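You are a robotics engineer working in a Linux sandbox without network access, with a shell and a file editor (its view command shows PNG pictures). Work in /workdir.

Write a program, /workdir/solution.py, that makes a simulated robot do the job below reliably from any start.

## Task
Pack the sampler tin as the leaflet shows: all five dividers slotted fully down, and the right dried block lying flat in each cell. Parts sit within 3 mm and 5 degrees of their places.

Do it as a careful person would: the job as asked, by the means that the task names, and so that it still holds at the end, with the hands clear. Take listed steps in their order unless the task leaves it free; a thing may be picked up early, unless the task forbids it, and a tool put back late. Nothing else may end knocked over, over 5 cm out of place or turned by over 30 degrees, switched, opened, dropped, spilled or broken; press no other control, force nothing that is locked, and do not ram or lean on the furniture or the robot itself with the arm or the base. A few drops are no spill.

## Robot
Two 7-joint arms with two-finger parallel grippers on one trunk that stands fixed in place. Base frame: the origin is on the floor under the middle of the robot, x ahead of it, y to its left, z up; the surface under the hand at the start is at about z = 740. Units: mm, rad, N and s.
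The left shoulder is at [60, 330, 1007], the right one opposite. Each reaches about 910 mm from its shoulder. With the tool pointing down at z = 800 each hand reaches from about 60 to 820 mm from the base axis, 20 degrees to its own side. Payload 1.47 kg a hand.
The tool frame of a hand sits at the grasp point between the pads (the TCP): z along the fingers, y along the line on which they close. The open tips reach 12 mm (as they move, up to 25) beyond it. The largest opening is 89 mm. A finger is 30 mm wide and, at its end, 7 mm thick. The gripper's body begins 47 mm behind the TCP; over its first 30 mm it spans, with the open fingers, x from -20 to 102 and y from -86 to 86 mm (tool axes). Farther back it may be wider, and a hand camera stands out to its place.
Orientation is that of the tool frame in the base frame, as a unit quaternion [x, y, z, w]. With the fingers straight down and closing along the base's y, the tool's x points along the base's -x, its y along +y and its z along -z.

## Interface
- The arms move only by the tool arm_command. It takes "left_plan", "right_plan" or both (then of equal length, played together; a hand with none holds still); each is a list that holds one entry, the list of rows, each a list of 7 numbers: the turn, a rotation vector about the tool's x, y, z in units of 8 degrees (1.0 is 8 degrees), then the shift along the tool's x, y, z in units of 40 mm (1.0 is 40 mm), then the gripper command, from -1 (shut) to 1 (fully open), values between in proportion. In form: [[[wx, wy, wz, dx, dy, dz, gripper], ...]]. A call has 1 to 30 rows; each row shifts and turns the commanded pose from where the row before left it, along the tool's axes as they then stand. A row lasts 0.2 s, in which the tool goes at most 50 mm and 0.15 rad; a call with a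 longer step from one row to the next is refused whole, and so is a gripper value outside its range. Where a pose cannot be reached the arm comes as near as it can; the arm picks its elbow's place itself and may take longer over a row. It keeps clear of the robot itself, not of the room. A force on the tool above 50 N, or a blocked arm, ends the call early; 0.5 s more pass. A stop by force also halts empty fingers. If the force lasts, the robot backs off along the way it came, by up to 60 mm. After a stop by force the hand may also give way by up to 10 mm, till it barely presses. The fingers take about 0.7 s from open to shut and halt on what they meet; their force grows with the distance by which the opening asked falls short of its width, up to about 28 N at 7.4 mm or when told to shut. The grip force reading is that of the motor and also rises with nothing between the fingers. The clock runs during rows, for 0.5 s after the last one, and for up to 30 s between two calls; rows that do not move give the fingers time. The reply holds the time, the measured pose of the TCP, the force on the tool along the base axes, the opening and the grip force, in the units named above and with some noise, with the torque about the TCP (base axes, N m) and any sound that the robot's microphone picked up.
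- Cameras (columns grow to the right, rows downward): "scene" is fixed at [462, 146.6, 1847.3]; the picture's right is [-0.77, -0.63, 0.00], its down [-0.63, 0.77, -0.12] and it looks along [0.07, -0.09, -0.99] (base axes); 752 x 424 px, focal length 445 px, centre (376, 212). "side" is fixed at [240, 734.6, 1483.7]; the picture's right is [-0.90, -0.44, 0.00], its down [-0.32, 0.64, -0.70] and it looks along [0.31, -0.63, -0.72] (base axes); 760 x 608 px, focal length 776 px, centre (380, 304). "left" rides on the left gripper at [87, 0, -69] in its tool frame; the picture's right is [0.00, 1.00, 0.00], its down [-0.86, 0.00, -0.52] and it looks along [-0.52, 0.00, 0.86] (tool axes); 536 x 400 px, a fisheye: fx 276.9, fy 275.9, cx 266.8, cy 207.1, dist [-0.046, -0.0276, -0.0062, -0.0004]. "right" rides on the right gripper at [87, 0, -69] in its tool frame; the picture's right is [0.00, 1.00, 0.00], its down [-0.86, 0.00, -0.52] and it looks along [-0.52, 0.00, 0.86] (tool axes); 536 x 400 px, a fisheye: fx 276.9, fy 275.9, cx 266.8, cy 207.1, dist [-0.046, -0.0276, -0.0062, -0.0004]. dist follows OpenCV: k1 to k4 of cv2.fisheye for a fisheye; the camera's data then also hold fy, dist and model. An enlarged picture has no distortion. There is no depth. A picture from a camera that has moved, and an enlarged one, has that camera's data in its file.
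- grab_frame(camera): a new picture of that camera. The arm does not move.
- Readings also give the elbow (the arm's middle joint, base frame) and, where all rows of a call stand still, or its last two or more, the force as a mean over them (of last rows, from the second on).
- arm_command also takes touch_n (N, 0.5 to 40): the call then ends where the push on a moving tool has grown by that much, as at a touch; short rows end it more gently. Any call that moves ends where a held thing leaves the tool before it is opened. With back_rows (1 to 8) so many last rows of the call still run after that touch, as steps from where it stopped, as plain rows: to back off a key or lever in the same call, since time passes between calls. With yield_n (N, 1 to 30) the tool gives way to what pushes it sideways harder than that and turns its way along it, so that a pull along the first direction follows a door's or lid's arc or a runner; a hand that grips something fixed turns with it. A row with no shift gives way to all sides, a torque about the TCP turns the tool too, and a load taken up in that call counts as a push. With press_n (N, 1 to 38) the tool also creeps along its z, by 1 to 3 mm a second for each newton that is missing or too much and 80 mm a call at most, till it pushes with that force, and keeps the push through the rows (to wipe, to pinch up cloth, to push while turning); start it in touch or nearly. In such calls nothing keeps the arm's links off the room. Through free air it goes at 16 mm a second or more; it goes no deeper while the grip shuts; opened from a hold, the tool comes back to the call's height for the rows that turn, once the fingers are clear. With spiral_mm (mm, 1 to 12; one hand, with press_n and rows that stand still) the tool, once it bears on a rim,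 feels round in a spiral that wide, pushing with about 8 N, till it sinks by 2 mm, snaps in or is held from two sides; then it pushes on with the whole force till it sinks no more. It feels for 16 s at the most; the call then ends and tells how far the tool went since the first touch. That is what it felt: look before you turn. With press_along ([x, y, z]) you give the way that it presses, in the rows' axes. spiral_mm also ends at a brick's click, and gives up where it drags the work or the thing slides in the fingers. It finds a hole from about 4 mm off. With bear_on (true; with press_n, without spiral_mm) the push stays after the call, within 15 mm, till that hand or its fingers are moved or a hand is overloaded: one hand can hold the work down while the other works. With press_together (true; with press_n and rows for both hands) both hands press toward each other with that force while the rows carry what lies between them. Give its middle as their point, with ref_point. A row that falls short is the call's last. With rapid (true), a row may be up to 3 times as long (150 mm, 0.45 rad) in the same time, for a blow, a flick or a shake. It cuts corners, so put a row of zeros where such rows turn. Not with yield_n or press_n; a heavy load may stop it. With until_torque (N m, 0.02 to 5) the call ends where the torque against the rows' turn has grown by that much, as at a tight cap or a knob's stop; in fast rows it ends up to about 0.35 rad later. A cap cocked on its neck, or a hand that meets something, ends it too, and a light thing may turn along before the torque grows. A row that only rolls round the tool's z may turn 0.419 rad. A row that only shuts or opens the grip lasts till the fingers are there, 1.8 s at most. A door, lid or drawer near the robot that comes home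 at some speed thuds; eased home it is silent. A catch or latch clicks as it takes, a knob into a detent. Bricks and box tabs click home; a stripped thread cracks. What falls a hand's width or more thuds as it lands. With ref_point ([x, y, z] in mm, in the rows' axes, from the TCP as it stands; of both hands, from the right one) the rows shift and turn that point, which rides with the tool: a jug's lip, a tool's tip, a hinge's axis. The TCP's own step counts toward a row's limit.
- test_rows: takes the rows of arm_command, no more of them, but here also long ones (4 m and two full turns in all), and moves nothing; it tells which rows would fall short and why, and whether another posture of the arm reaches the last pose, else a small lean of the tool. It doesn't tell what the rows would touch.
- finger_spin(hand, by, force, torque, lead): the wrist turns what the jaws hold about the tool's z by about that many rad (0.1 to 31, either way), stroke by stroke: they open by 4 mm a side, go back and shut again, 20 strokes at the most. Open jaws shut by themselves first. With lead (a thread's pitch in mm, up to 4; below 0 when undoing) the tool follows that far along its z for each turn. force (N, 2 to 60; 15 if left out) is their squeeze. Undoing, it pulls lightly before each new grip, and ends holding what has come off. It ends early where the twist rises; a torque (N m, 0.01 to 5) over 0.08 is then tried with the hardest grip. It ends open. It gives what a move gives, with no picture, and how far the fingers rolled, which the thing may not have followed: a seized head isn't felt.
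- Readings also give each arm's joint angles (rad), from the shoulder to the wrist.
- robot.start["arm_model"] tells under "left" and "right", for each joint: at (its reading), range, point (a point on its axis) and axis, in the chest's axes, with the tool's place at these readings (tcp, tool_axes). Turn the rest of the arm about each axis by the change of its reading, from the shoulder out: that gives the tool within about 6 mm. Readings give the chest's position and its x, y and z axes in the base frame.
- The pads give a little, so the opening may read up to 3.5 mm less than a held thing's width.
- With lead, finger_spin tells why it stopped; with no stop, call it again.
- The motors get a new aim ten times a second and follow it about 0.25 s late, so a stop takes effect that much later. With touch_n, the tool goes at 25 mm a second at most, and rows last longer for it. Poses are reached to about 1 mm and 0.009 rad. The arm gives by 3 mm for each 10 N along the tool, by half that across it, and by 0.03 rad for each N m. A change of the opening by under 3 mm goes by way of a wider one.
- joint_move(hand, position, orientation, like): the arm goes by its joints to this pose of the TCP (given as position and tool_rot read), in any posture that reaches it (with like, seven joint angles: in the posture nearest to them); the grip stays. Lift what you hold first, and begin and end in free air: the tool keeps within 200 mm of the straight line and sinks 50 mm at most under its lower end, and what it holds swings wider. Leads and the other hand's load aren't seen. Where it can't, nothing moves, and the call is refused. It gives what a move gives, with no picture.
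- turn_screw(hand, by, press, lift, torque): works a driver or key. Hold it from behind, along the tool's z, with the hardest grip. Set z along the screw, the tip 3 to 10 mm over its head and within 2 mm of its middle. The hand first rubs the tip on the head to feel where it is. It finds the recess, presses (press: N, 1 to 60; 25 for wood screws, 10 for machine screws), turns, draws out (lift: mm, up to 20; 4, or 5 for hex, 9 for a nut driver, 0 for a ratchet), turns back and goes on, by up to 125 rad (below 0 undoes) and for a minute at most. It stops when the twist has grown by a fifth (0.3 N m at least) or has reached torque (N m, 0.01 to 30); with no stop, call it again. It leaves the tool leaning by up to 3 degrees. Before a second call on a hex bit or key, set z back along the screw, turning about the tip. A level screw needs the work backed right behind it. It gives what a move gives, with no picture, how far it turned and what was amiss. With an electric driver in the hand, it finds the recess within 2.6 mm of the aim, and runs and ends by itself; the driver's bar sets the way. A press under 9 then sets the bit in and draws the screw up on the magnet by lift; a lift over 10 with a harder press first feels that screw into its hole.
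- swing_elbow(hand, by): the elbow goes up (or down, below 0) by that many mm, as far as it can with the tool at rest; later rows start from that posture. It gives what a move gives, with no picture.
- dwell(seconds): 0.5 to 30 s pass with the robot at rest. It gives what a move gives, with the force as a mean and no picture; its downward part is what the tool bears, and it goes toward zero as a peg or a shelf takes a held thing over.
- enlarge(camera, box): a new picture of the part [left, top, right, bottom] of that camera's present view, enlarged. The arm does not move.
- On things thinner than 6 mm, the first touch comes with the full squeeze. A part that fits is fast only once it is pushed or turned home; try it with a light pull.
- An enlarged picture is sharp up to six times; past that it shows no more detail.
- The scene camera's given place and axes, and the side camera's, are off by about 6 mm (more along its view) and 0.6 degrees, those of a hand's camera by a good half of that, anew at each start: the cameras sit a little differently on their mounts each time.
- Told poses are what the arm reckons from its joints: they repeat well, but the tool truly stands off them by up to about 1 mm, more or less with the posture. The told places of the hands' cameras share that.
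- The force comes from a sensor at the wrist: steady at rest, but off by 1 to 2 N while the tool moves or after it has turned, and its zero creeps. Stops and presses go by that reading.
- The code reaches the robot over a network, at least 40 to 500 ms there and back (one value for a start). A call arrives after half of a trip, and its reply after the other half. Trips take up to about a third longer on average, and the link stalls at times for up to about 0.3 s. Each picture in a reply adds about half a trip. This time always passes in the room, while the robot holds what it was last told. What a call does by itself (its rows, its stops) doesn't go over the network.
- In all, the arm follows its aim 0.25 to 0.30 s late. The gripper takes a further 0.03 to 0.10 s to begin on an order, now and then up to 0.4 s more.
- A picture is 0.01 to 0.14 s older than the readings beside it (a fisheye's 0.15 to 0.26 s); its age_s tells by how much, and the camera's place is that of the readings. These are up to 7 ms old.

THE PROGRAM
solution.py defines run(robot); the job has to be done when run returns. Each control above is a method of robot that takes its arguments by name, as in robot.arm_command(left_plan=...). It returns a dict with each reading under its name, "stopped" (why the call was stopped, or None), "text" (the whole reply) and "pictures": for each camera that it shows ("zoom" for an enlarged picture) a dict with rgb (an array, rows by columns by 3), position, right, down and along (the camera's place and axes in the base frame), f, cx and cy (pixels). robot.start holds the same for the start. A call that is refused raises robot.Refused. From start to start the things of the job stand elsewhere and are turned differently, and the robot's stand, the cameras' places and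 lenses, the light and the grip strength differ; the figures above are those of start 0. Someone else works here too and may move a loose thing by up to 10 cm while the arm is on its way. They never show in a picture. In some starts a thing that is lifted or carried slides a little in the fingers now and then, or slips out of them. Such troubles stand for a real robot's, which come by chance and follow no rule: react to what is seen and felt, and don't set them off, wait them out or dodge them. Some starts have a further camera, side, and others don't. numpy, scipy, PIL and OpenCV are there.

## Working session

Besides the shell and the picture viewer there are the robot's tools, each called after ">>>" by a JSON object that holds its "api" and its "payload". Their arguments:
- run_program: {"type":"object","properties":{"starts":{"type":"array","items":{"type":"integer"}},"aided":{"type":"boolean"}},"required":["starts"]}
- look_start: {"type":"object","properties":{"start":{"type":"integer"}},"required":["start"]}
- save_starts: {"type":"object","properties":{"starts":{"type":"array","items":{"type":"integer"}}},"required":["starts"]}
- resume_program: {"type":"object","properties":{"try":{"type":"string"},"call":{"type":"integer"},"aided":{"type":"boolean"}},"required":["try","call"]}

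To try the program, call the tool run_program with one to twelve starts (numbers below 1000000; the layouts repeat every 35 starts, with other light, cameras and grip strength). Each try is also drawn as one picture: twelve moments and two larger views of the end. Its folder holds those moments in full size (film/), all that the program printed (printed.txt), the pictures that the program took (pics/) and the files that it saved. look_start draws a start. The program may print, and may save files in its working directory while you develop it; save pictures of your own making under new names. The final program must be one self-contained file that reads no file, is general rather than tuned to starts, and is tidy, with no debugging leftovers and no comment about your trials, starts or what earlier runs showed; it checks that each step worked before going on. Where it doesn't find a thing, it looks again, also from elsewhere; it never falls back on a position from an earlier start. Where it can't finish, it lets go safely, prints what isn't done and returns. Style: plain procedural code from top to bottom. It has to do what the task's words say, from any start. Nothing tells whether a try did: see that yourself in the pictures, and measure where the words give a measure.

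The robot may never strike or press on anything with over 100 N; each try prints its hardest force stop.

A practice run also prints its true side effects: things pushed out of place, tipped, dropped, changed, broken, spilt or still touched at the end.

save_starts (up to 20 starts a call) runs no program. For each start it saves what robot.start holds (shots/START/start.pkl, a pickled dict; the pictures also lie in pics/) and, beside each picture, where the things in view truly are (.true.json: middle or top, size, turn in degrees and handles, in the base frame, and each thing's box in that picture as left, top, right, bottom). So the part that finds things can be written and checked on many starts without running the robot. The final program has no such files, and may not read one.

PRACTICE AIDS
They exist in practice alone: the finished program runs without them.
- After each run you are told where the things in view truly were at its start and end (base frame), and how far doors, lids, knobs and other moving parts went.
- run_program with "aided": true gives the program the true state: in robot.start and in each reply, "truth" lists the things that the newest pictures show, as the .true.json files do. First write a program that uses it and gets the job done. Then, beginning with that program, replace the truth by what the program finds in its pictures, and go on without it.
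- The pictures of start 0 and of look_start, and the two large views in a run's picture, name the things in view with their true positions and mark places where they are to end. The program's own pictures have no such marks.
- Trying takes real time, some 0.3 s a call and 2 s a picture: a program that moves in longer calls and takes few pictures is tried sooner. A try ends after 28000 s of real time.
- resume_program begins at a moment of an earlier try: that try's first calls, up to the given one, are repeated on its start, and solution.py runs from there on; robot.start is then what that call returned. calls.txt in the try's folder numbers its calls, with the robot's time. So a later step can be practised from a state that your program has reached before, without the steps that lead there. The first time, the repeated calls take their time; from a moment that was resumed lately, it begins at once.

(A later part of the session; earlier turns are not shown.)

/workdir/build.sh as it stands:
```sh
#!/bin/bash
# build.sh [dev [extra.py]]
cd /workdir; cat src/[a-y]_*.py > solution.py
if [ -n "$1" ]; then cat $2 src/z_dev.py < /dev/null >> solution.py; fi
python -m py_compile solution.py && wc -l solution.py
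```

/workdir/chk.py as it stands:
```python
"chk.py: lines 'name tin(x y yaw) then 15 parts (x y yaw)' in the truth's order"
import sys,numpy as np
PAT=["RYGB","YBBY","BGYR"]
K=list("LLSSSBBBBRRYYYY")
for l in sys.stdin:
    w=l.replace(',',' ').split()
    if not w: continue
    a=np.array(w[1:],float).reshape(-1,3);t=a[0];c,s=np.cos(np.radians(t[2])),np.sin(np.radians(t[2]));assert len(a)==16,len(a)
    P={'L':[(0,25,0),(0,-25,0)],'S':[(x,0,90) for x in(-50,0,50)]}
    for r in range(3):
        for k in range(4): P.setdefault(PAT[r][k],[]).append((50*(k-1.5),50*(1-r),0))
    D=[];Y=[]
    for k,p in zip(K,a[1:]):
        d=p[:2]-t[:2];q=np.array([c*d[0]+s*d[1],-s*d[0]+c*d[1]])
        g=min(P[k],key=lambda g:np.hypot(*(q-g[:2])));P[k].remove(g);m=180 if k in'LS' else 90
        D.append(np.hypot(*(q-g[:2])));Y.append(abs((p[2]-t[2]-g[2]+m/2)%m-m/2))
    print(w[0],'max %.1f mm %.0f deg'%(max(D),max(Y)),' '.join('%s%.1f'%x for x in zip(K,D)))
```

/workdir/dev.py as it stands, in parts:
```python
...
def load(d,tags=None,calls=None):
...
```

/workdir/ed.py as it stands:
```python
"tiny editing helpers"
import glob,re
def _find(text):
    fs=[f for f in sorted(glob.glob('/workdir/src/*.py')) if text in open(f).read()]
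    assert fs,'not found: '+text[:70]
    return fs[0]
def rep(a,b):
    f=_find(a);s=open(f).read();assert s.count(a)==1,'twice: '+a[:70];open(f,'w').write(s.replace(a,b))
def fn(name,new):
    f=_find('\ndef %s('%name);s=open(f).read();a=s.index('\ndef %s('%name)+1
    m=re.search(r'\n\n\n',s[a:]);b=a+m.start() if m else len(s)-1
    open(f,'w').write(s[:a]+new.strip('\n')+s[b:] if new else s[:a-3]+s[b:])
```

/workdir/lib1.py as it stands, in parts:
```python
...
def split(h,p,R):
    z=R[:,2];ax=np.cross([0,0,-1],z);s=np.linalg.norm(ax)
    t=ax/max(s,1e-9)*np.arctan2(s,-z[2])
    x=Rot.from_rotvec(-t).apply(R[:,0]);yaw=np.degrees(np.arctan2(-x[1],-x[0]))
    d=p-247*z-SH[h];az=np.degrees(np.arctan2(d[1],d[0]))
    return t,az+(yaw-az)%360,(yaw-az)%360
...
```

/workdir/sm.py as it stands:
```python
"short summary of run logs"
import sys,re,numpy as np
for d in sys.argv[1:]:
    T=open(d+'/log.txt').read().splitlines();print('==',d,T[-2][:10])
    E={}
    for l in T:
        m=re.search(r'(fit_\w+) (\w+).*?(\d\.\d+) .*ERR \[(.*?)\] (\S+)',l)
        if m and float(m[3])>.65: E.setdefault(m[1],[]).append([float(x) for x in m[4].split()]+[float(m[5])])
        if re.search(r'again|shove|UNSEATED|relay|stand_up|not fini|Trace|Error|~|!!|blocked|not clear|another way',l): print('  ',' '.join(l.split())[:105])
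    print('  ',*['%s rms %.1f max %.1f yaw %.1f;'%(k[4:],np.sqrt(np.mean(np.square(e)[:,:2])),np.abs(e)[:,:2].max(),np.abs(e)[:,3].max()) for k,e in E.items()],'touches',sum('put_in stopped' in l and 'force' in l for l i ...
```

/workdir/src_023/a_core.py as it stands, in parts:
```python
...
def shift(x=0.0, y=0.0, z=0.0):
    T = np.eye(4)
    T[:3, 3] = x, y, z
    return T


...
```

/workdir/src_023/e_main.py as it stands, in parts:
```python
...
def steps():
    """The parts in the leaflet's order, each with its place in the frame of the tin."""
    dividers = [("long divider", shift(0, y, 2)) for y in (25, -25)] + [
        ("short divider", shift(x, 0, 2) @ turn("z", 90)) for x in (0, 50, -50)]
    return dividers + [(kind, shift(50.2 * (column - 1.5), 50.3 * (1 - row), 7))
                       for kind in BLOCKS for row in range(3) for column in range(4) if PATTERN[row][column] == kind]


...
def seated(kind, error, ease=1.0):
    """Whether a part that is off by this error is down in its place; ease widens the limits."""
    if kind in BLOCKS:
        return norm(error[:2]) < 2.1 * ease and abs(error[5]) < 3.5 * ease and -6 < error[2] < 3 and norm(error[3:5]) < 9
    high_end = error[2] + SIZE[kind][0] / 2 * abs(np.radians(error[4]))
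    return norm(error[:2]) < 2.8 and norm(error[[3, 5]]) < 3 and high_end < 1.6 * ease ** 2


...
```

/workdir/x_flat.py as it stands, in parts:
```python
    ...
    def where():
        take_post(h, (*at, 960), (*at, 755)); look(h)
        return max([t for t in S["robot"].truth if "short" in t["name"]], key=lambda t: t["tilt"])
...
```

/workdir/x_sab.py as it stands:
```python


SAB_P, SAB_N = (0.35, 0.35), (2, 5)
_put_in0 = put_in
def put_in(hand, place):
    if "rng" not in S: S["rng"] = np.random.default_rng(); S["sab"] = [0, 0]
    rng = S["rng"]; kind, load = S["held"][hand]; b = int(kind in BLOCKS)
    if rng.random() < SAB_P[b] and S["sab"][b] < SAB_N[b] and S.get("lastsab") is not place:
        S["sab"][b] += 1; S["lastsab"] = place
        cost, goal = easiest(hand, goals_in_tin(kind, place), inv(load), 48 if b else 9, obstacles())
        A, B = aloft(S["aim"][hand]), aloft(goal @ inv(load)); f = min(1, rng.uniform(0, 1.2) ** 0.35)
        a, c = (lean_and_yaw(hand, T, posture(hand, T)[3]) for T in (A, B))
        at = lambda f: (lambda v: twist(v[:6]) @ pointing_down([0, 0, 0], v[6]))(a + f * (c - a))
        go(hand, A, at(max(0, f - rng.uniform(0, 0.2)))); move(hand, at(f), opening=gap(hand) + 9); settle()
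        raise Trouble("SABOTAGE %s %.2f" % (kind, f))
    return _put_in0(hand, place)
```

>>> {"api": "run_program", "payload": {"starts": [71,73,75,76,112,80,116,47,83,85,51,87], "aided": true}}

```text
start 71: the program ran to its end; ended at 1729 s after 1203 calls; force stops 0; side effects: none; picture: runs/025_start71/film.png
truly, at the start (base frame, mm): sampler tin middle [657.0, 58.0, 758.0], turned 179.0 degrees; long divider middle [596.0, 336.0, 758.0], turned -85.0 degrees; long divider middle [641.0, 340.0, 758.0], turned -85.0 degrees; short divider middle [686.0, 344.0, 758.0], turned -85.0 degrees; short divider middle [731.0, 348.0, 758.0], turned -85.0 degrees; short divider middle [775.0, 352.0, 758.0], turned -85.0 degrees; dried beef block middle [612.0, -117.0, 771.0], turned -88.0 degrees; dried beef block middle [612.0, -189.0, 771.0], turned -89.0 degrees; dried beef block middle [612.0, -261.0, 771.0], turned -93.0 degrees; dried beef block middle [628.0, -383.0, 763.0], turned 93.0 degrees; dried strawberry block middle [686.0, -117.0, 771.0], turned -91.0 degrees; dried strawberry block middle [686.0, -189.0, 771.0], turned -90.0 degrees; dried corn block middle [686.0, -261.0, 771.0], turned -86.0 degrees; dried corn block middle [686.0, -333.0, 771.0], turned -93.0 degrees; dried corn block middle [760.0, -117.0, 771.0], turned -93.0 degrees; dried corn block middle [760.0, -189.0, 771.0], turned -93.0 degrees
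truly, at the end (base frame, mm): sampler tin middle [656.0, 61.0, 758.0], turned 179.0 degrees; long divider middle [657.0, 86.0, 760.0], turned 179.0 degrees; long divider middle [656.0, 36.0, 760.0], turned 179.0 degrees; short divider middle [656.0, 61.0, 760.0], turned 89.0 degrees; short divider middle [706.0, 60.0, 760.0], turned -91.0 degrees; short divider middle [606.0, 62.0, 760.0], turned 89.0 degrees; dried beef block middle [682.0, 62.0, 765.0], turned -92.0 degrees; dried beef block middle [732.0, 110.0, 765.0], turned -91.0 degrees; dried beef block middle [631.0, 62.0, 765.0], turned -91.0 degrees; dried beef block middle [579.0, 11.0, 765.0], turned -91.0 degrees; dried strawberry block middle [729.0, 10.0, 765.0], turned 178.0 degrees; dried strawberry block middle [582.0, 113.0, 765.0], turned -91.0 degrees; dried corn block middle [580.0, 62.0, 765.0], turned 180.0 degrees; dried corn block middle [632.0, 112.0, 765.0], turned 178.0 degrees; dried corn block middle [680.0, 11.0, 765.0], turned -89.0 degrees; dried corn block middle [731.0, 59.0, 765.0], turned -92.0 degrees

start 73: the program ran to its end; ended at 1249 s after 1054 calls; force stops 0; side effects: none; picture: runs/025_start73/film.png
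truly, at the start (base frame, mm): sampler tin middle [604.0, 82.0, 758.0], turned -66.0 degrees; long divider middle [541.0, 368.0, 758.0], turned -91.0 degrees; long divider middle [586.0, 367.0, 758.0], turned -91.0 degrees; short divider middle [631.0, 366.0, 758.0], turned -91.0 degrees; short divider middle [676.0, 365.0, 758.0], turned -91.0 degrees; short divider middle [721.0, 364.0, 758.0], turned -91.0 degrees; dried beef block middle [568.0, -119.0, 771.0], turned -90.0 degrees; dried beef block middle [566.0, -191.0, 771.0], turned -90.0 degrees; dried beef block middle [565.0, -263.0, 771.0], turned -95.0 degrees; dried beef block middle [563.0, -335.0, 771.0], turned -90.0 degrees; dried strawberry block middle [642.0, -120.0, 771.0], turned -93.0 degrees; dried strawberry block middle [651.0, -204.0, 771.0], turned -76.0 degrees; dried corn block middle [639.0, -264.0, 771.0], turned -88.0 degrees; dried corn block middle [637.0, -336.0, 771.0], turned -95.0 degrees; dried corn block middle [706.0, -102.0, 771.0], turned 156.0 degrees; dried corn block middle [714.0, -194.0, 771.0], turned -94.0 degrees
truly, at the end (base frame, mm): sampler tin middle [610.0, 85.0, 758.0], turned -67.0 degrees; long divider middle [633.0, 95.0, 760.0], turned 113.0 degrees; long divider middle [587.0, 76.0, 760.0], turned 113.0 degrees; short divider middle [611.0, 85.0, 760.0], turned -157.0 degrees; short divider middle [630.0, 39.0, 760.0], turned -158.0 degrees; short divider middle [591.0, 132.0, 760.0], turned -158.0 degrees; dried beef block middle [534.0, 137.0, 765.0], turned 23.0 degrees; dried beef block middle [620.0, 61.0, 765.0], turned -67.0 degrees; dried beef block middle [600.0, 109.0, 765.0], turned -157.0 degrees; dried beef block middle [686.0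, 35.0, 765.0], turned 23.0 degrees; dried strawberry block middle [629.0, 175.0, 765.0], turned -68.0 degrees; dried strawberry block middle [593.0, -5.0, 765.0], turned 113.0 degrees; dried corn block middle [647.0, 128.0, 765.0], turned -157.0 degrees; dried corn block middle [581.0, 156.0, 765.0], turned -157.0 degrees; dried corn block middle [639.0, 16.0, 765.0], turned -68.0 degrees; dried corn block middle [573.0, 44.0, 765.0], turned 22.0 degrees

start 75: the program ran to its end; ended at 1321 s after 1090 calls; force stops 0; side effects: none; picture: runs/025_start75/film.png
truly, at the start (base frame, mm): sampler tin middle [607.0, 33.0, 758.0], turned -17.0 degrees; long divider middle [549.0, 304.0, 758.0], turned -95.0 degrees; long divider middle [594.0, 301.0, 758.0], turned -95.0 degrees; short divider middle [639.0, 297.0, 758.0], turned -95.0 degrees; short divider middle [683.0, 293.0, 758.0], turned -95.0 degrees; short divider middle [728.0, 290.0, 758.0], turned -95.0 degrees; dried beef block middle [587.0, -167.0, 771.0], turned -91.0 degrees; dried beef block middle [584.0, -239.0, 771.0], turned -91.0 degrees; dried beef block middle [581.0, -311.0, 771.0], turned -96.0 degrees; dried beef block middle [578.0, -383.0, 771.0], turned -91.0 degrees; dried strawberry block middle [661.0, -170.0, 771.0], turned -94.0 degrees; dried strawberry block middle [658.0, -242.0, 771.0], turned -93.0 degrees; dried corn block middle [655.0, -314.0, 771.0], turned -89.0 degrees; dried corn block middle [652.0, -386.0, 771.0], turned -96.0 degrees; dried corn block middle [735.0, -173.0, 771.0], turned -95.0 degrees; dried corn block middle [732.0, -245.0, 771.0], turned -96.0 degrees
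truly, at the end (base frame, mm): sampler tin middle [608.0, 35.0, 758.0], turned -17.0 degrees; long divider middle [615.0, 59.0, 760.0], turned 163.0 degrees; long divider middle [600.0, 11.0, 760.0], turned 163.0 degrees; short divider middle [607.0, 35.0, 760.0], turned 72.0 degrees; short divider middle [655.0, 19.0, 760.0], turned 73.0 degrees; short divider middle [560.0, 49.0, 760.0], turned 73.0 degrees; dried beef block middle [519.0, 9.0, 765.0], turned -17.0 degrees; dried beef block middle [632.0, 29.0, 765.0], turned 163.0 degrees; dried beef block middle [582.0, 43.0, 765.0], turned 163.0 degrees; dried beef block middle [695.0, 61.0, 765.0], turned 73.0 degrees; dried strawberry block middle [663.0, -36.0, 765.0], turned -107.0 degrees; dried strawberry block middle [549.0, 106.0, 765.0], turned 162.0 degrees; dried corn block middle [535.0, 59.0, 765.0], turned -109.0 degrees; dried corn block middle [598.0, 92.0, 765.0], turned -109.0 degrees; dried corn block middle [616.0, -20.0, 765.0], turned -16.0 degrees; dried corn block middle [680.0, 13.0, 765.0], turned -108.0 degrees

start 76: the program ran to its end; ended at 1399 s after 1067 calls; force stops 0; side effects: none; picture: runs/025_start76/film.png
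truly, at the start (base frame, mm): sampler tin middle [584.0, 71.0, 758.0], turned 172.0 degrees; long divider middle [546.0, 362.0, 758.0], turned -94.0 degrees; long divider middle [590.0, 358.0, 758.0], turned -94.0 degrees; short divider middle [635.0, 355.0, 758.0], turned -94.0 degrees; short divider middle [680.0, 352.0, 758.0], turned -94.0 degrees; short divider middle [725.0, 348.0, 758.0], turned -94.0 degrees; dried beef block middle [568.0, -128.0, 771.0], turned -83.0 degrees; dried beef block middle [575.0, -200.0, 771.0], turned -83.0 degrees; dried beef block middle [582.0, -272.0, 771.0], turned -88.0 degrees; dried beef block middle [589.0, -343.0, 771.0], turned -83.0 degrees; dried strawberry block middle [642.0, -121.0, 771.0], turned -86.0 degrees; dried strawberry block middle [649.0, -193.0, 771.0], turned -85.0 degrees; dried corn block middle [656.0, -265.0, 771.0], turned -81.0 degrees; dried corn block middle [663.0, -336.0, 771.0], turned -88.0 degrees; dried corn block middle [704.0, -84.0, 771.0], turned 71.0 degrees; dried corn block middle [723.0, -186.0, 771.0], turned -88.0 degrees
truly, at the end (base frame, mm): sampler tin middle [585.0, 70.0, 758.0], turned 172.0 degrees; long divider middle [589.0, 94.0, 760.0], turned 172.0 degrees; long divider middle [582.0, 45.0, 760.0], turned 172.0 degrees; short divider middle [585.0, 69.0, 760.0], turned 82.0 degrees; short divider middle [635.0, 62.0, 760.0], turned 82.0 degrees; short divider middle [536.0, 77.0, 760.0], turned 82.0 degrees; dried beef block middle [668.0, 110.0, 765.0], turned -98.0 degrees; dried beef block middle [560.0, 74.0, 765.0], turned 172.0 degrees; dried beef block middle [610.0, 66.0, 765.0], turned -9.0 degrees; dried beef block middle [503.0, 31.0, 765.0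], turned -98.0 degrees; dried strawberry block middle [518.0, 132.0, 765.0], turned -99.0 degrees; dried strawberry block middle [652.0, 9.0, 765.0], turned -8.0 degrees; dried corn block middle [566.0, 122.0, 765.0], turned -8.0 degrees; dried corn block middle [509.0, 80.0, 765.0], turned -7.0 degrees; dried corn block middle [660.0, 59.0, 765.0], turned 83.0 degrees; dried corn block middle [603.0, 16.0, 765.0], turned -98.0 degrees

start 112: the program ran to its end; ended at 1851 s after 1095 calls; force stops 0; side effects: none; picture: runs/025_start112/film.png
truly, at the start (base frame, mm): sampler tin middle [539.0, 103.0, 758.0], turned -103.0 degrees; long divider middle [497.0, 377.0, 758.0], turned -91.0 degrees; long divider middle [542.0, 376.0, 758.0], turned -91.0 degrees; short divider middle [587.0, 375.0, 758.0], turned -91.0 degrees; short divider middle [632.0, 374.0, 758.0], turned -91.0 degrees; short divider middle [677.0, 373.0, 758.0], turned -91.0 degrees; dried beef block middle [512.0, -117.0, 771.0], turned -88.0 degrees; dried beef block middle [512.0, -189.0, 771.0], turned -89.0 degrees; dried beef block middle [512.0, -261.0, 771.0], turned -93.0 degrees; dried beef block middle [512.0, -333.0, 771.0], turned -88.0 degrees; dried strawberry block middle [576.0, -94.0, 771.0], turned -21.0 degrees; dried strawberry block middle [576.0, -194.0, 771.0], turned 118.0 degrees; dried corn block middle [586.0, -261.0, 771.0], turned -86.0 degrees; dried corn block middle [586.0, -333.0, 771.0], turned -93.0 degrees; dried corn block middle [660.0, -117.0, 771.0], turned -93.0 degrees; dried corn block middle [660.0, -189.0, 771.0], turned -93.0 degrees
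truly, at the end (base frame, mm): sampler tin middle [546.0, 106.0, 758.0], turned -103.0 degrees; long divider middle [522.0, 112.0, 760.0], turned 77.0 degrees; long divider middle [571.0, 101.0, 760.0], turned 77.0 degrees; short divider middle [547.0, 106.0, 760.0], turned 167.0 degrees; short divider middle [558.0, 155.0, 760.0], turned 168.0 degrees; short divider middle [536.0, 58.0, 760.0], turned 167.0 degrees; dried beef block middle [514.0, 193.0, 765.0], turned 167.0 degrees; dried beef block middle [552.0, 131.0, 765.0], turned -12.0 degrees; dried beef block middle [579.0, 22.0, 765.0], turned -103.0 degrees; dried beef block middle [541.0, 82.0, 765.0], turned -13.0 degrees; dried strawberry block middle [613.0, 170.0, 765.0], turned -12.0 degrees; dried strawberry block middle [480.0, 45.0, 765.0], turned 77.0 degrees; dried corn block middle [530.0, 32.0, 765.0], turned -14.0 degrees; dried corn block middle [492.0, 93.0, 765.0], turned 79.0 degrees; dried corn block middle [564.0, 181.0, 765.0], turned -101.0 degrees; dried corn block middle [601.0, 121.0, 765.0], turned -14.0 degrees

start 80: the program ran to its end; ended at 1205 s after 1045 calls; force stops 0; side effects: none; picture: runs/025_start80/film.png
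truly, at the start (base frame, mm): sampler tin middle [609.0, 90.0, 758.0], turned -19.0 degrees; long divider middle [517.0, 357.0, 758.0], turned -78.0 degrees; long divider middle [561.0, 366.0, 758.0], turned -78.0 degrees; short divider middle [605.0, 375.0, 758.0], turned -78.0 degrees; short divider middle [649.0, 384.0, 758.0], turned -78.0 degrees; short divider middle [693.0, 393.0, 758.0], turned -78.0 degrees; dried beef block middle [562.0, -117.0, 771.0], turned -88.0 degrees; dried beef block middle [562.0, -189.0, 771.0], turned -89.0 degrees; dried beef block middle [562.0, -261.0, 771.0], turned -93.0 degrees; dried beef block middle [562.0, -333.0, 771.0], turned -88.0 degrees; dried strawberry block middle [636.0, -117.0, 771.0], turned -91.0 degrees; dried strawberry block middle [636.0, -189.0, 771.0], turned -90.0 degrees; dried corn block middle [636.0, -261.0, 771.0], turned -86.0 degrees; dried corn block middle [636.0, -333.0, 771.0], turned -93.0 degrees; dried corn block middle [710.0, -117.0, 771.0], turned -93.0 degrees; dried corn block middle [710.0, -189.0, 771.0], turned -93.0 degrees
truly, at the end (base frame, mm): sampler tin middle [611.0, 90.0, 758.0], turned -19.0 degrees; long divider middle [619.0, 114.0, 760.0], turned -19.0 degrees; long divider middle [602.0, 67.0, 760.0], turned -19.0 degrees; short divider middle [611.0, 90.0, 760.0], turned 70.0 degrees; short divider middle [658.0, 74.0, 760.0], turned 71.0 degrees; short divider middle [564.0, 106.0, 760.0], turned -109.0 degrees; dried beef block middle [586.0, 99.0, 765.0], turned 161.0 degrees; dried beef block middle [635.0, 83.0, 765.0], turned 161.0 degrees; dried beef block middle [522.0, 68.0, 765.0], turned -110.0 degrees; dried beef block middle [700.0, 112.0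, 765.0], turned 71.0 degrees; dried strawberry block middle [666.0, 18.0, 765.0], turned -109.0 degrees; dried strawberry block middle [556.0, 163.0, 765.0], turned -109.0 degrees; dried corn block middle [603.0, 146.0, 765.0], turned -110.0 degrees; dried corn block middle [539.0, 116.0, 765.0], turned -20.0 degrees; dried corn block middle [618.0, 35.0, 765.0], turned 161.0 degrees; dried corn block middle [682.0, 65.0, 765.0], turned -111.0 degrees

start 116: the program ran to its end; ended at 1380 s after 1097 calls; force stops 0; side effects: none; picture: runs/025_start116/film.png
truly, at the start (base frame, mm): sampler tin middle [587.0, 26.0, 758.0], turned -100.0 degrees; long divider middle [550.0, 294.0, 758.0], turned -93.0 degrees; long divider middle [595.0, 291.0, 758.0], turned -93.0 degrees; short divider middle [639.0, 289.0, 758.0], turned -93.0 degrees; short divider middle [684.0, 287.0, 758.0], turned -93.0 degrees; short divider middle [729.0, 285.0, 758.0], turned -93.0 degrees; dried beef block middle [544.0, -171.0, 771.0], turned -88.0 degrees; dried beef block middle [544.0, -243.0, 771.0], turned -88.0 degrees; dried beef block middle [545.0, -315.0, 771.0], turned -93.0 degrees; dried beef block middle [546.0, -387.0, 771.0], turned -88.0 degrees; dried strawberry block middle [618.0, -170.0, 771.0], turned -91.0 degrees; dried strawberry block middle [618.0, -242.0, 771.0], turned -90.0 degrees; dried corn block middle [619.0, -314.0, 771.0], turned -86.0 degrees; dried corn block middle [620.0, -386.0, 771.0], turned -93.0 degrees; dried corn block middle [692.0, -169.0, 771.0], turned -92.0 degrees; dried corn block middle [692.0, -241.0, 771.0], turned -93.0 degrees
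truly, at the end (base frame, mm): sampler tin middle [588.0, 26.0, 758.0], turned -101.0 degrees; long divider middle [564.0, 31.0, 760.0], turned 79.0 degrees; long divider middle [613.0, 22.0, 760.0], turned 79.0 degrees; short divider middle [589.0, 27.0, 760.0], turned 170.0 degrees; short divider middle [598.0, 76.0, 760.0], turned 170.0 degrees; short divider middle [579.0, -22.0, 760.0], turned 170.0 degrees; dried beef block middle [584.0, 1.0, 765.0], turned -100.0 degrees; dried beef block middle [552.0, 110.0, 765.0], turned 170.0 degrees; dried beef block middle [592.0, 51.0, 765.0], turned 79.0 degrees; dried beef block middle [624.0, -57.0, 765.0], turned -10.0 degrees; dried strawberry block middle [525.0, -39.0, 765.0], turned -100.0 degrees; dried strawberry block middle [652.0, 94.0, 765.0], turned -100.0 degrees; dried corn block middle [535.0, 10.0, 765.0], turned 78.0 degrees; dried corn block middle [574.0, -49.0, 765.0], turned -9.0 degrees; dried corn block middle [642.0, 42.0, 765.0], turned -11.0 degrees; dried corn block middle [602.0, 101.0, 765.0], turned -100.0 degrees

start 47: the program ran to its end; ended at 1496 s after 1121 calls; force stops 0; side effects: none; picture: runs/025_start47/film.png
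truly, at the start (base frame, mm): sampler tin middle [672.0, 83.0, 758.0], turned -24.0 degrees; long divider middle [583.0, 340.0, 758.0], turned -74.0 degrees; long divider middle [626.0, 353.0, 758.0], turned -74.0 degrees; short divider middle [669.0, 365.0, 758.0], turned -74.0 degrees; short divider middle [712.0, 378.0, 758.0], turned -74.0 degrees; short divider middle [755.0, 391.0, 758.0], turned -74.0 degrees; dried beef block middle [612.0, -117.0, 771.0], turned -90.0 degrees; dried beef block middle [610.0, -189.0, 771.0], turned -91.0 degrees; dried beef block middle [607.0, -261.0, 771.0], turned -95.0 degrees; dried beef block middle [605.0, -333.0, 771.0], turned -90.0 degrees; dried strawberry block middle [686.0, -120.0, 771.0], turned -93.0 degrees; dried strawberry block middle [684.0, -192.0, 771.0], turned -92.0 degrees; dried corn block middle [681.0, -264.0, 771.0], turned -88.0 degrees; dried corn block middle [679.0, -336.0, 771.0], turned -95.0 degrees; dried corn block middle [760.0, -122.0, 771.0], turned -95.0 degrees; dried corn block middle [758.0, -194.0, 771.0], turned -95.0 degrees
truly, at the end (base frame, mm): sampler tin middle [673.0, 82.0, 758.0], turned -24.0 degrees; long divider middle [683.0, 105.0, 760.0], turned -24.0 degrees; long divider middle [663.0, 59.0, 760.0], turned -24.0 degrees; short divider middle [673.0, 82.0, 760.0], turned -114.0 degrees; short divider middle [719.0, 61.0, 760.0], turned -114.0 degrees; short divider middle [627.0, 102.0, 760.0], turned 66.0 degrees; dried beef block middle [583.0, 66.0, 765.0], turned -24.0 degrees; dried beef block middle [697.0, 72.0, 765.0], turned -115.0 degrees; dried beef block middle [651.0, 93.0, 765.0], turned -114.0 degrees; dried beef block middle [764.0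, 97.0, 765.0], turned -114.0 degrees; dried strawberry block middle [722.0, 6.0, 765.0], turned -114.0 degrees; dried strawberry block middle [625.0, 159.0, 765.0], turned -114.0 degrees; dried corn block middle [604.0, 113.0, 765.0], turned -115.0 degrees; dried corn block middle [670.0, 138.0, 765.0], turned -114.0 degrees; dried corn block middle [676.0, 26.0, 765.0], turned -24.0 degrees; dried corn block middle [742.0, 51.0, 765.0], turned -26.0 degrees

start 83: the program ran to its end; ended at 1415 s after 1148 calls; force stops 0; side effects: none; picture: runs/025_start83/film.png
truly, at the start (base frame, mm): sampler tin middle [616.0, 165.0, 758.0], turned -90.0 degrees; long divider middle [541.0, 426.0, 758.0], turned -89.0 degrees; long divider middle [586.0, 427.0, 758.0], turned -89.0 degrees; short divider middle [631.0, 428.0, 758.0], turned -89.0 degrees; short divider middle [676.0, 429.0, 758.0], turned -89.0 degrees; short divider middle [721.0, 430.0, 758.0], turned -89.0 degrees; dried beef block middle [552.0, -29.0, 771.0], turned -80.0 degrees; dried beef block middle [562.0, -100.0, 771.0], turned -80.0 degrees; dried beef block middle [573.0, -171.0, 771.0], turned -85.0 degrees; dried beef block middle [583.0, -242.0, 771.0], turned -80.0 degrees; dried strawberry block middle [628.0, -3.0, 771.0], turned -146.0 degrees; dried strawberry block middle [636.0, -89.0, 771.0], turned -82.0 degrees; dried corn block middle [646.0, -161.0, 771.0], turned -78.0 degrees; dried corn block middle [658.0, -248.0, 771.0], turned -169.0 degrees; dried corn block middle [699.0, -8.0, 771.0], turned -84.0 degrees; dried corn block middle [709.0, -79.0, 771.0], turned -85.0 degrees
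truly, at the end (base frame, mm): sampler tin middle [617.0, 164.0, 758.0], turned -91.0 degrees; long divider middle [592.0, 164.0, 760.0], turned 89.0 degrees; long divider middle [642.0, 163.0, 760.0], turned 89.0 degrees; short divider middle [618.0, 163.0, 760.0], turned 179.0 degrees; short divider middle [618.0, 214.0, 760.0], turned 179.0 degrees; short divider middle [617.0, 113.0, 760.0], turned 179.0 degrees; dried beef block middle [568.0, 239.0, 765.0], turned -1.0 degrees; dried beef block middle [617.0, 138.0, 765.0], turned -1.0 degrees; dried beef block middle [665.0, 87.0, 765.0], turned -91.0 degrees; dried beef block middle [618.0, 189.0, 765.0], turned 89.0 degrees; dried strawberry block middle [566.0, 90.0, 765.0], turned -91.0 degrees; dried strawberry block middle [668.0, 237.0, 765.0], turned -92.0 degrees; dried corn block middle [567.0, 139.0, 765.0], turned 0.0 degrees; dried corn block middle [617.0, 89.0, 765.0], turned 178.0 degrees; dried corn block middle [618.0, 238.0, 765.0], turned 180.0 degrees; dried corn block middle [668.0, 187.0, 765.0], turned 178.0 degrees

start 85: the program ran to its end; ended at 1319 s after 1093 calls; force stops 0; side effects: none; picture: runs/025_start85/film.png
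truly, at the start (base frame, mm): sampler tin middle [652.0, 145.0, 758.0], turned 173.0 degrees; long divider middle [548.0, 431.0, 758.0], turned -80.0 degrees; long divider middle [592.0, 439.0, 758.0], turned -80.0 degrees; short divider middle [636.0, 447.0, 758.0], turned -80.0 degrees; short divider middle [681.0, 454.0, 758.0], turned -80.0 degrees; short divider middle [725.0, 462.0, 758.0], turned -80.0 degrees; dried beef block middle [562.0, -17.0, 771.0], turned -88.0 degrees; dried beef block middle [562.0, -89.0, 771.0], turned -89.0 degrees; dried beef block middle [562.0, -161.0, 771.0], turned -93.0 degrees; dried beef block middle [562.0, -233.0, 771.0], turned -88.0 degrees; dried strawberry block middle [643.0, 5.0, 771.0], turned 178.0 degrees; dried strawberry block middle [636.0, -89.0, 771.0], turned -90.0 degrees; dried corn block middle [636.0, -161.0, 771.0], turned -86.0 degrees; dried corn block middle [646.0, -277.0, 767.0], turned 24.0 degrees; dried corn block middle [710.0, -17.0, 771.0], turned -93.0 degrees; dried corn block middle [710.0, -89.0, 771.0], turned -93.0 degrees
truly, at the end (base frame, mm): sampler tin middle [651.0, 146.0, 758.0], turned 173.0 degrees; long divider middle [655.0, 171.0, 760.0], turned 173.0 degrees; long divider middle [649.0, 121.0, 760.0], turned 173.0 degrees; short divider middle [651.0, 146.0, 760.0], turned 83.0 degrees; short divider middle [701.0, 140.0, 760.0], turned 83.0 degrees; short divider middle [602.0, 152.0, 760.0], turned 83.0 degrees; dried beef block middle [627.0, 149.0, 765.0], turned -97.0 degrees; dried beef block middle [732.0, 188.0, 765.0], turned -7.0 degrees; dried beef block middle [676.0, 144.0, 765.0], turned -7.0 degrees; dried beef block middle [570.0, 106.0,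 765.0], turned -97.0 degrees; dried strawberry block middle [719.0, 87.0, 765.0], turned -97.0 degrees; dried strawberry block middle [582.0, 205.0, 765.0], turned 173.0 degrees; dried corn block middle [633.0, 200.0, 765.0], turned 171.0 degrees; dried corn block middle [577.0, 156.0, 765.0], turned 83.0 degrees; dried corn block middle [671.0, 94.0, 765.0], turned -97.0 degrees; dried corn block middle [726.0, 138.0, 765.0], turned 174.0 degrees

start 51: the program ran to its end; ended at 1634 s after 1130 calls; force stops 0; side effects: none; picture: runs/025_start51/film.png
truly, at the start (base frame, mm): sampler tin middle [646.0, -36.0, 758.0], turned -122.0 degrees; long divider middle [597.0, 234.0, 758.0], turned -93.0 degrees; long divider middle [642.0, 232.0, 758.0], turned -93.0 degrees; short divider middle [687.0, 230.0, 758.0], turned -93.0 degrees; short divider middle [732.0, 228.0, 758.0], turned -93.0 degrees; short divider middle [777.0, 226.0, 758.0], turned -93.0 degrees; dried beef block middle [612.0, -217.0, 771.0], turned -88.0 degrees; dried beef block middle [612.0, -289.0, 771.0], turned -89.0 degrees; dried beef block middle [612.0, -361.0, 771.0], turned -93.0 degrees; dried beef block middle [612.0, -433.0, 771.0], turned -88.0 degrees; dried strawberry block middle [686.0, -217.0, 771.0], turned -91.0 degrees; dried strawberry block middle [686.0, -289.0, 771.0], turned -90.0 degrees; dried corn block middle [686.0, -361.0, 771.0], turned -86.0 degrees; dried corn block middle [686.0, -433.0, 771.0], turned -93.0 degrees; dried corn block middle [760.0, -217.0, 771.0], turned -93.0 degrees; dried corn block middle [760.0, -289.0, 771.0], turned -93.0 degrees
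truly, at the end (base frame, mm): sampler tin middle [647.0, -36.0, 758.0], turned -122.0 degrees; long divider middle [626.0, -22.0, 760.0], turned 58.0 degrees; long divider middle [669.0, -49.0, 760.0], turned -122.0 degrees; short divider middle [647.0, -36.0, 760.0], turned -32.0 degrees; short divider middle [674.0, 6.0, 760.0], turned -32.0 degrees; short divider middle [621.0, -78.0, 760.0], turned -32.0 degrees; dried beef block middle [645.0, 55.0, 765.0], turned -32.0 degrees; dried beef block middle [661.0, -15.0, 765.0], turned -122.0 degrees; dried beef block middle [650.0, -127.0, 765.0], turned -122.0 degrees; dried beef block middle [634.0, -58.0, 765.0], turned 59.0 degrees; dried strawberry block middle [730.0, 1.0, 765.0], turned -124.0 degrees; dried strawberry block middle [564.0, -72.0, 765.0], turned -34.0 degrees; dried corn block middle [607.0, -101.0, 765.0], turned -29.0 degrees; dried corn block middle [591.0, -30.0, 765.0], turned -31.0 degrees; dried corn block middle [703.0, -42.0, 765.0], turned -33.0 degrees; dried corn block middle [688.0, 27.0, 765.0], turned -32.0 degrees

start 87: the program ran to its end; ended at 1294 s after 1077 calls; force stops 0; side effects: none; picture: runs/025_start87/film.png
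truly, at the start (base frame, mm): sampler tin middle [661.0, 19.0, 758.0], turned -22.0 degrees; long divider middle [597.0, 293.0, 758.0], turned -89.0 degrees; long divider middle [642.0, 294.0, 758.0], turned -89.0 degrees; short divider middle [687.0, 294.0, 758.0], turned -89.0 degrees; short divider middle [732.0, 295.0, 758.0], turned -89.0 degrees; short divider middle [777.0, 295.0, 758.0], turned -89.0 degrees; dried beef block middle [573.0, -172.0, 771.0], turned -83.0 degrees; dried beef block middle [580.0, -244.0, 771.0], turned -84.0 degrees; dried beef block middle [586.0, -316.0, 771.0], turned -88.0 degrees; dried beef block middle [606.0, -438.0, 764.0], turned 39.0 degrees; dried strawberry block middle [645.0, -141.0, 771.0], turned 73.0 degrees; dried strawberry block middle [653.0, -237.0, 771.0], turned -85.0 degrees; dried corn block middle [660.0, -309.0, 771.0], turned -81.0 degrees; dried corn block middle [666.0, -381.0, 771.0], turned -88.0 degrees; dried corn block middle [721.0, -159.0, 771.0], turned -87.0 degrees; dried corn block middle [727.0, -231.0, 771.0], turned -88.0 degrees
truly, at the end (base frame, mm): sampler tin middle [663.0, 20.0, 758.0], turned -22.0 degrees; long divider middle [673.0, 44.0, 760.0], turned 158.0 degrees; long divider middle [654.0, -3.0, 760.0], turned 157.0 degrees; short divider middle [663.0, 21.0, 760.0], turned -113.0 degrees; short divider middle [709.0, 2.0, 760.0], turned -113.0 degrees; short divider middle [617.0, 40.0, 760.0], turned -112.0 degrees; dried beef block middle [752.0, 38.0, 765.0], turned -113.0 degrees; dried beef block middle [640.0, 30.0, 765.0], turned -23.0 degrees; dried beef block middle [687.0, 11.0, 765.0], turned -113.0 degrees; dried beef block middle [574.0, 3.0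, 765.0], turned 68.0 degrees; dried strawberry block middle [613.0, 97.0, 765.0], turned 67.0 degrees; dried strawberry block middle [714.0, -55.0, 765.0], turned -112.0 degrees; dried corn block middle [660.0, 76.0, 765.0], turned 68.0 degrees; dried corn block middle [592.0, 50.0, 765.0], turned -111.0 degrees; dried corn block middle [732.0, -8.0, 765.0], turned -113.0 degrees; dried corn block middle [667.0, -35.0, 765.0], turned -110.0 degrees
```

```bash
cd /workdir && python sm.py runs/025_start* | cut -c1-150; cat > chk2.py <<'E'
import pickle,sys
for d in sys.argv[1:]:
    L=pickle.load(open(d+'/log.pkl','rb'))
    for i,(n,k,r,t) in list(enumerate(L))[::-1]:
        T=r.get('truth') or []
        if len(T)==16: print(d[-3:]+'@%d'%(i-len(L)),*['%g %g %g'%(*t['centre'][:2],t['yaw']) for t in T]);break
E
python chk2.py runs/025_start* | python chk.py
```

```text
== runs/025_start112 1089 1835 
   ! 232 put_in stopped in row 5 (left hand): it sank and bears again, or is (781.4, 0.2)
   ~ 525 swing None [164.0, -370.0, 1283.2]
   !! 525 inspect right hand out of reach, row 1
   trying again: the strawberry has moved
   tin rms 0.9 max 2.3 yaw 1.1; divider rms 0.6 max 1.9 yaw 0.3; block rms 0.9 max 2.1 yaw 1.6; touches 3 measure 9
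== runs/025_start116 1091 1368 
   UNSEATED long divider [-1.3 0.3 0.8 -0. -0.5 -0.3]
   UNSEATED long divider [-1.5 -0.6 1. -0.1 -0.6 -0.1]
   UNSEATED long divider [-1.2 -0. 0.9 -0.2 -0.5 -0.2]
   tin rms 0.8 max 2.3 yaw 1.0; divider rms 0.8 max 2.4 yaw 0.5; block rms 1.2 max 2.2 yaw 1.5; touches 1 measure 8
== runs/025_start47 1115 1484 
   ! 112 put_in stopped in row 5 (left hand): it sank and bears again, or is (784.3, 1.5)
   340 498 relay
   567 793 relay
   tin rms 0.6 max 2.2 yaw 0.6; divider rms 0.6 max 1.3 yaw 0.5; block rms 0.5 max 1.3 yaw 1.7; touches 1 measure 5
== runs/025_start51 1124 1620 
   trying again: stopped in row 9 (right hand): the held thing left the tool; the commanded pose is now the 
   590 898 relay
   tin rms 0.5 max 1.5 yaw 0.6; divider rms 0.8 max 1.7 yaw 0.6; block rms 0.7 max 1.4 yaw 1.8; touches 1 measure 6
== runs/025_start71 1197 1717 
   UNSEATED pea [-2.1 -0.7 -0.1 -0.2 0. 0.1]
   trying again: stopped in row 2 (right hand): the held thing left the tool; the commanded pose is now the 
   UNSEATED corn [ 0.5 -0.5 0.1 -0.1 0.2 3.5]
   UNSEATED strawberry [-1.9 1.1 -0.2 -0.2 -0.1 -2.1]
   tin rms 0.7 max 1.4 yaw 0.6; divider rms 0.7 max 1.4 yaw 0.6; block rms 0.8 max 2.1 yaw 1.6; touches 0 measure 11
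== runs/025_start73 1048 1239 
   tin rms 0.8 max 1.9 yaw 0.6; divider rms 0.6 max 1.2 yaw 0.6; block rms 0.8 max 1.7 yaw 1.3; touches 2 measure 5
== runs/025_start75 1084 1311 
   trying again: the corn has moved
   tin rms 1.1 max 3.0 yaw 0.9; divider rms 0.6 max 1.6 yaw 0.8; block rms 0.9 max 1.7 yaw 1.3; touches 1 measure 7
== runs/025_start76 1061 1388 
   ! 153 put_in stopped in row 5 (left hand): it sank and bears again, or is (783.8, 0.1)
   tin rms 0.7 max 1.6 yaw 0.5; divider rms 0.5 max 1.2 yaw 0.4; block rms 0.6 max 1.2 yaw 1.8; touches 1 measure 8
== runs/025_start80 1039 1194 
   UNSEATED corn [ 2.3 0.7 -0.3 0. 0.8 -0.2]
   tin rms 0.5 max 1.2 yaw 0.9; divider rms 0.8 max 1.6 yaw 0.6; block rms 0.4 max 0.9 yaw 1.5; touches 0 measure 4
== runs/025_start83 1142 1404 
   ! 150 put_in stopped in row 5 (left hand): it sank and bears again, or is (783.0, 1.2)
   trying again: the beef has moved
   ~ 853 swing [278.0, 403.0, 1196.0] [266.8, 315.0, 1220.0]
   UNSEATED strawberry [ 3. 2.1 -0.5 -0.4 -0.1 0. ]
   UNSEATED beef [ 0.2 2.3 -0.3 -0.6 -0.4 0. ]
   tin rms 0.8 max 2.7 yaw 0.5; divider rms 1.0 max 1.9 yaw 0.5; block rms 0.9 max 1.7 yaw 5.0; touches 2 measure 8
== runs/025_start85 1087 1308 
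   UNSEATED long divider [ 1.5 -0.3 0.8 -0. 0.6 -0. ]
   535 684 relay
   ~ 691 swing [256.9, 405.0, 1217.0] [253.1, 365.1, 1230.9]
   !! 691 inspect left hand out of reach, a row 1
   tin rms 0.8 max 2.5 yaw 0.6; divider rms 0.9 max 2.1 yaw 0.3; block rms 0.6 max 1.6 yaw 7.9; touches 1 measure 6
== runs/025_start87 1071 1284 
   ! 116 put_in stopped in row 5 (left hand): it sank and bears again, or is (783.8, 0.9)
   ! 156 put_in stopped in row 5 (left hand): it sank and bears again, or is (783.9, 0.6)
   UNSEATED long divider [ 1. -0.1 0.9 0.1 0.4 0. ]
   tin rms 0.6 max 2.0 yaw 0.7; divider rms 0.5 max 2.0 yaw 0.5; block rms 0.4 max 1.3 yaw 3.9; touches 3 measure 5
112@-1 max 2.7 mm 2 deg L0.5 L0.9 S1.0 S0.8 S1.4 B2.7 B0.7 B1.2 B0.7 R2.6 R0.9 Y1.3 Y0.4 Y2.2 Y2.0
116@-1 max 4.0 mm 2 deg L0.6 L0.9 S1.4 S1.0 S1.2 B0.9 B1.5 B0.9 B1.2 R1.0 R4.0 Y1.3 Y1.4 Y1.0 Y1.4
t47@-1 max 2.2 mm 2 deg L0.2 L0.2 S0.0 S0.7 S0.5 B1.4 B1.2 B1.2 B2.2 R0.8 R0.8 Y0.7 Y0.5 Y0.5 Y0.7
t51@-1 max 1.4 mm 3 deg L0.8 L0.8 S0.0 S0.6 S0.6 B1.1 B0.8 B1.0 B0.8 R0.9 R1.4 Y1.4 Y0.8 Y0.8 Y1.4
t71@-1 max 1.8 mm 2 deg L0.6 L0.4 S0.0 S0.1 S0.1 B1.8 B0.3 B0.6 B1.7 R1.2 R0.7 Y1.1 Y0.6 Y0.4 Y0.7
t73@-1 max 2.7 mm 1 deg L0.2 L0.8 S1.0 S0.5 S1.1 B2.6 B1.0 B1.0 B0.8 R2.7 R1.5 Y0.9 Y2.0 Y0.3 Y1.7
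t75@-1 max 2.7 mm 2 deg L0.3 L0.7 S1.0 S1.6 S0.6 B2.7 B1.3 B2.2 B0.7 R2.5 R2.3 Y2.4 Y2.0 Y1.3 Y0.3
t76@-1 max 2.1 mm 1 deg L0.9 L0.5 S1.0 S1.1 S0.5 B2.0 B0.6 B0.6 B0.8 R2.1 R1.1 Y1.6 Y1.8 Y0.9 Y1.0
t80@-1 max 2.0 mm 2 deg L0.4 L1.1 S0.0 S0.4 S0.4 B1.6 B1.2 B2.0 B2.0 R0.5 R1.4 Y0.9 Y1.9 Y0.5 Y0.6
t83@-1 max 1.4 mm 1 deg L0.4 L0.6 S1.4 S0.1 S1.3 B0.9 B1.1 B1.3 B0.6 R0.3 R1.2 Y1.0 Y1.3 Y1.0 Y1.3
t85@-1 max 1.6 mm 2 deg L1.0 L1.1 S0.0 S0.4 S0.6 B0.8 B1.6 B1.1 B0.7 R0.4 R0.7 Y1.5 Y1.0 Y1.4 Y1.3
t87@-1 max 2.7 mm 2 deg L1.0 L0.4 S1.0 S0.8 S1.3 B0.8 B0.7 B0.9 B1.5 R2.7 R0.6 Y1.5 Y2.4 Y0.5 Y0.9
```

```bash
cd /workdir && python - <<'E'
import pickle
L=pickle.load(open('runs/025_start116/log.pkl','rb'))
for t in L[-1][2]['truth'][:1]+L[-1][2]['truth'][10:12]: print(t)
E
cat start0/pics/000_scene.true.json 2>/dev/null | head -c 600; ls start0/pics; ls runs | wc -l
python chk2.py runs/01[1-6]_start* runs/020_* runs/025_start* > fin.txt 2>/dev/null; wc -l fin.txt
cat > bias.py <<'E'
import sys,numpy as np
np.set_printoptions(precision=2,suppress=True)
PAT=["RYGB","YBBY","BGYR"];K=list("LLSSSBBBBRRYYYY");R=[]
for l in sys.stdin:
    w=l.split();a=np.array(w[1:],float).reshape(-1,3);t=a[0].copy()
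    for it in range(2):
        c,s=np.cos(np.radians(t[2])),np.sin(np.radians(t[2]));Q=(a[:,:2]-t[:2])@np.array([[c,-s],[s,c]])
        if it==0:
            dy=((a[:6,2]-t[2]+45)%90-45).mean();t[2]+=np.clip(dy,-.5,.5);t[:2]+=np.clip((a[:6,:2]-t[:2]).mean(0)*.7,-.5,.5)
    P={}
    for r in range(3):
        for k in range(4): P.setdefault(PAT[r][k],[]).append((50*(k-1.5),50*(1-r)))
    rows=[]
    for k,q in list(zip(K,Q[1:]))[5:]:
        g=min(P[k],key=lambda g:np.hypot(*(q-g)));rows.append((ord(k),*np.abs(g),*((q-g)*np.where(np.array(g)<0,-1,1))))
    if np.abs(np.array(rows)[:,3:]).max()<6: R+=rows
R=np.array(R)
for key in sorted({tuple(r[:3]) for r in R}):
    E=R[(R[:,:3]==key).all(1)][:,3:];n=np.hypot(*E.T);print(chr(int(key[0])),int(key[1]),int(key[2]),len(E),'mean',E.mean(0),'sd',E.std(0),'top',np.sort(n)[-4:])
E
python bias.py < fin.txt; echo; tail -12 fin.txt | python bias.py
```

```text
{'name': 'sampler tin', 'centre': [588.0, 26.0, 758.0], 'size': [206.0, 156.0, 26.0], 'yaw': -101.0, 'tilt': 0, 'foot_top_z': [745.0, 771.0]}
{'name': 'dried strawberry block', 'centre': [525.0, -39.0, 765.0], 'size': [42.0, 42.0, 32.0], 'yaw': -100.0, 'tilt': 0, 'foot_top_z': [749.0, 781.0]}
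{'name': 'dried strawberry block', 'centre': [652.0, 94.0, 765.0], 'size': [42.0, 42.0, 32.0], 'yaw': -100.0, 'tilt': 0, 'foot_top_z': [749.0, 781.0]}
000_left.json
000_left.png
000_right.json
000_right.png
000_scene.json
000_scene.png
000_side.json
000_side.png
88
0 fin.txt
```

```bash
cd /workdir && python chk2.py $(for f in runs/01[1-6]_start*/log.pkl runs/020_*/log.pkl runs/025_start*/log.pkl; do dirname $f; done) > fin.txt; wc -l fin.txt; python bias.py < fin.txt; echo; tail -12 fin.txt | python bias.py; grep -A100 "review" runs/025_start116/log.txt | tail -8 | cut -c1-130
```

```text
22 fin.txt
B 25 0 40 mean [0.17 0.06] sd [0.77 0.98] top [1.69 1.96 2.91 3.3 ]
B 75 50 40 mean [0.81 0.33] sd [0.75 0.7 ] top [2.18 2.24 2.41 2.56]
R 75 50 40 mean [0.37 0.62] sd [0.93 0.74] top [2.08 2.19 2.4  3.01]
Y 25 50 40 mean [0.22 0.4 ] sd [0.89 0.99] top [2.   2.15 2.82 5.07]
Y 75 0 40 mean [0.62 0.04] sd [0.81 0.86] top [1.97 2.01 2.32 2.61]

B 25 0 24 mean [0.42 0.1 ] sd [0.59 0.72] top [1.44 1.68 1.69 1.96]
B 75 50 24 mean [0.95 0.49] sd [0.76 0.58] top [2.15 2.18 2.24 2.56]
R 75 50 24 mean [0.41 0.65] sd [1.03 0.72] top [2.08 2.19 2.4  3.01]
Y 25 50 24 mean [0.13 0.15] sd [0.72 0.61] top [1.38 1.51 1.57 2.15]
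Y 75 0 24 mean [0.74 0.22] sd [0.81 0.64] top [1.86 1.97 2.01 2.32]
1067 1343 fit_block corn 1.0 [641.3  40.4 763.3] ERR [-0.7 -1.6 -1.7] 0.1 tilt 1.3/0
          SEATED corn [-0.6  0.6  0.2 -0.1 -0.2 -0.5]
1079 1355 fit_tin inspect 0.93 [-0.6  0.3 -0.1] ERR [-0.3 -1.3  0.3] 0.4 tilt 0.1/0
1079 1355 fit_block strawberry 0.82 [524.4 -40.4 763.9] ERR [-0.6 -1.4 -1.1] -1.2 tilt 0.8/0
          SEATED strawberry [-0.3  0.  -0.1 -0.1 -0.1 -0.7]
1091 1368 fit_tin inspect 0.95 [ 0.8 -0.3  0. ] ERR [ 0.2 -0.5  0.2] 0.4 tilt 0.3/0
1091 1368 fit_block strawberry 0.96 [651.9  92.  763.5] ERR [-0.1 -2.  -1.5] -0.3 tilt 0.5/0
          SEATED strawberry [ 1.8 -0.1  0.4 -0.1 -0.3  0.2]
```

```bash
cd /workdir && python - <<'E'
from ed import *
rep('shift(50.2 * (column - 1.5), 50.3 * (1 - row), 7)','shift(50 * (column - 1.5), 50 * (1 - row), 7)')
rep('''        return norm(error[:2]) < 2.1 * ease and abs(error[5]) < 3.5 * ease and -6 < error[2] < 3 and norm(error[3:5]) < 9
''','''        down = -6 < error[2] < 3 and norm(error[3:5]) < 9
        return down and norm(error[:2]) < 2.2 * ease - 0.4 and abs(error[5]) < 3.5 * ease
''')
E
./build.sh dev x_sab.py; rm -rf runs/*/pics
```

```text
1361 solution.py
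```

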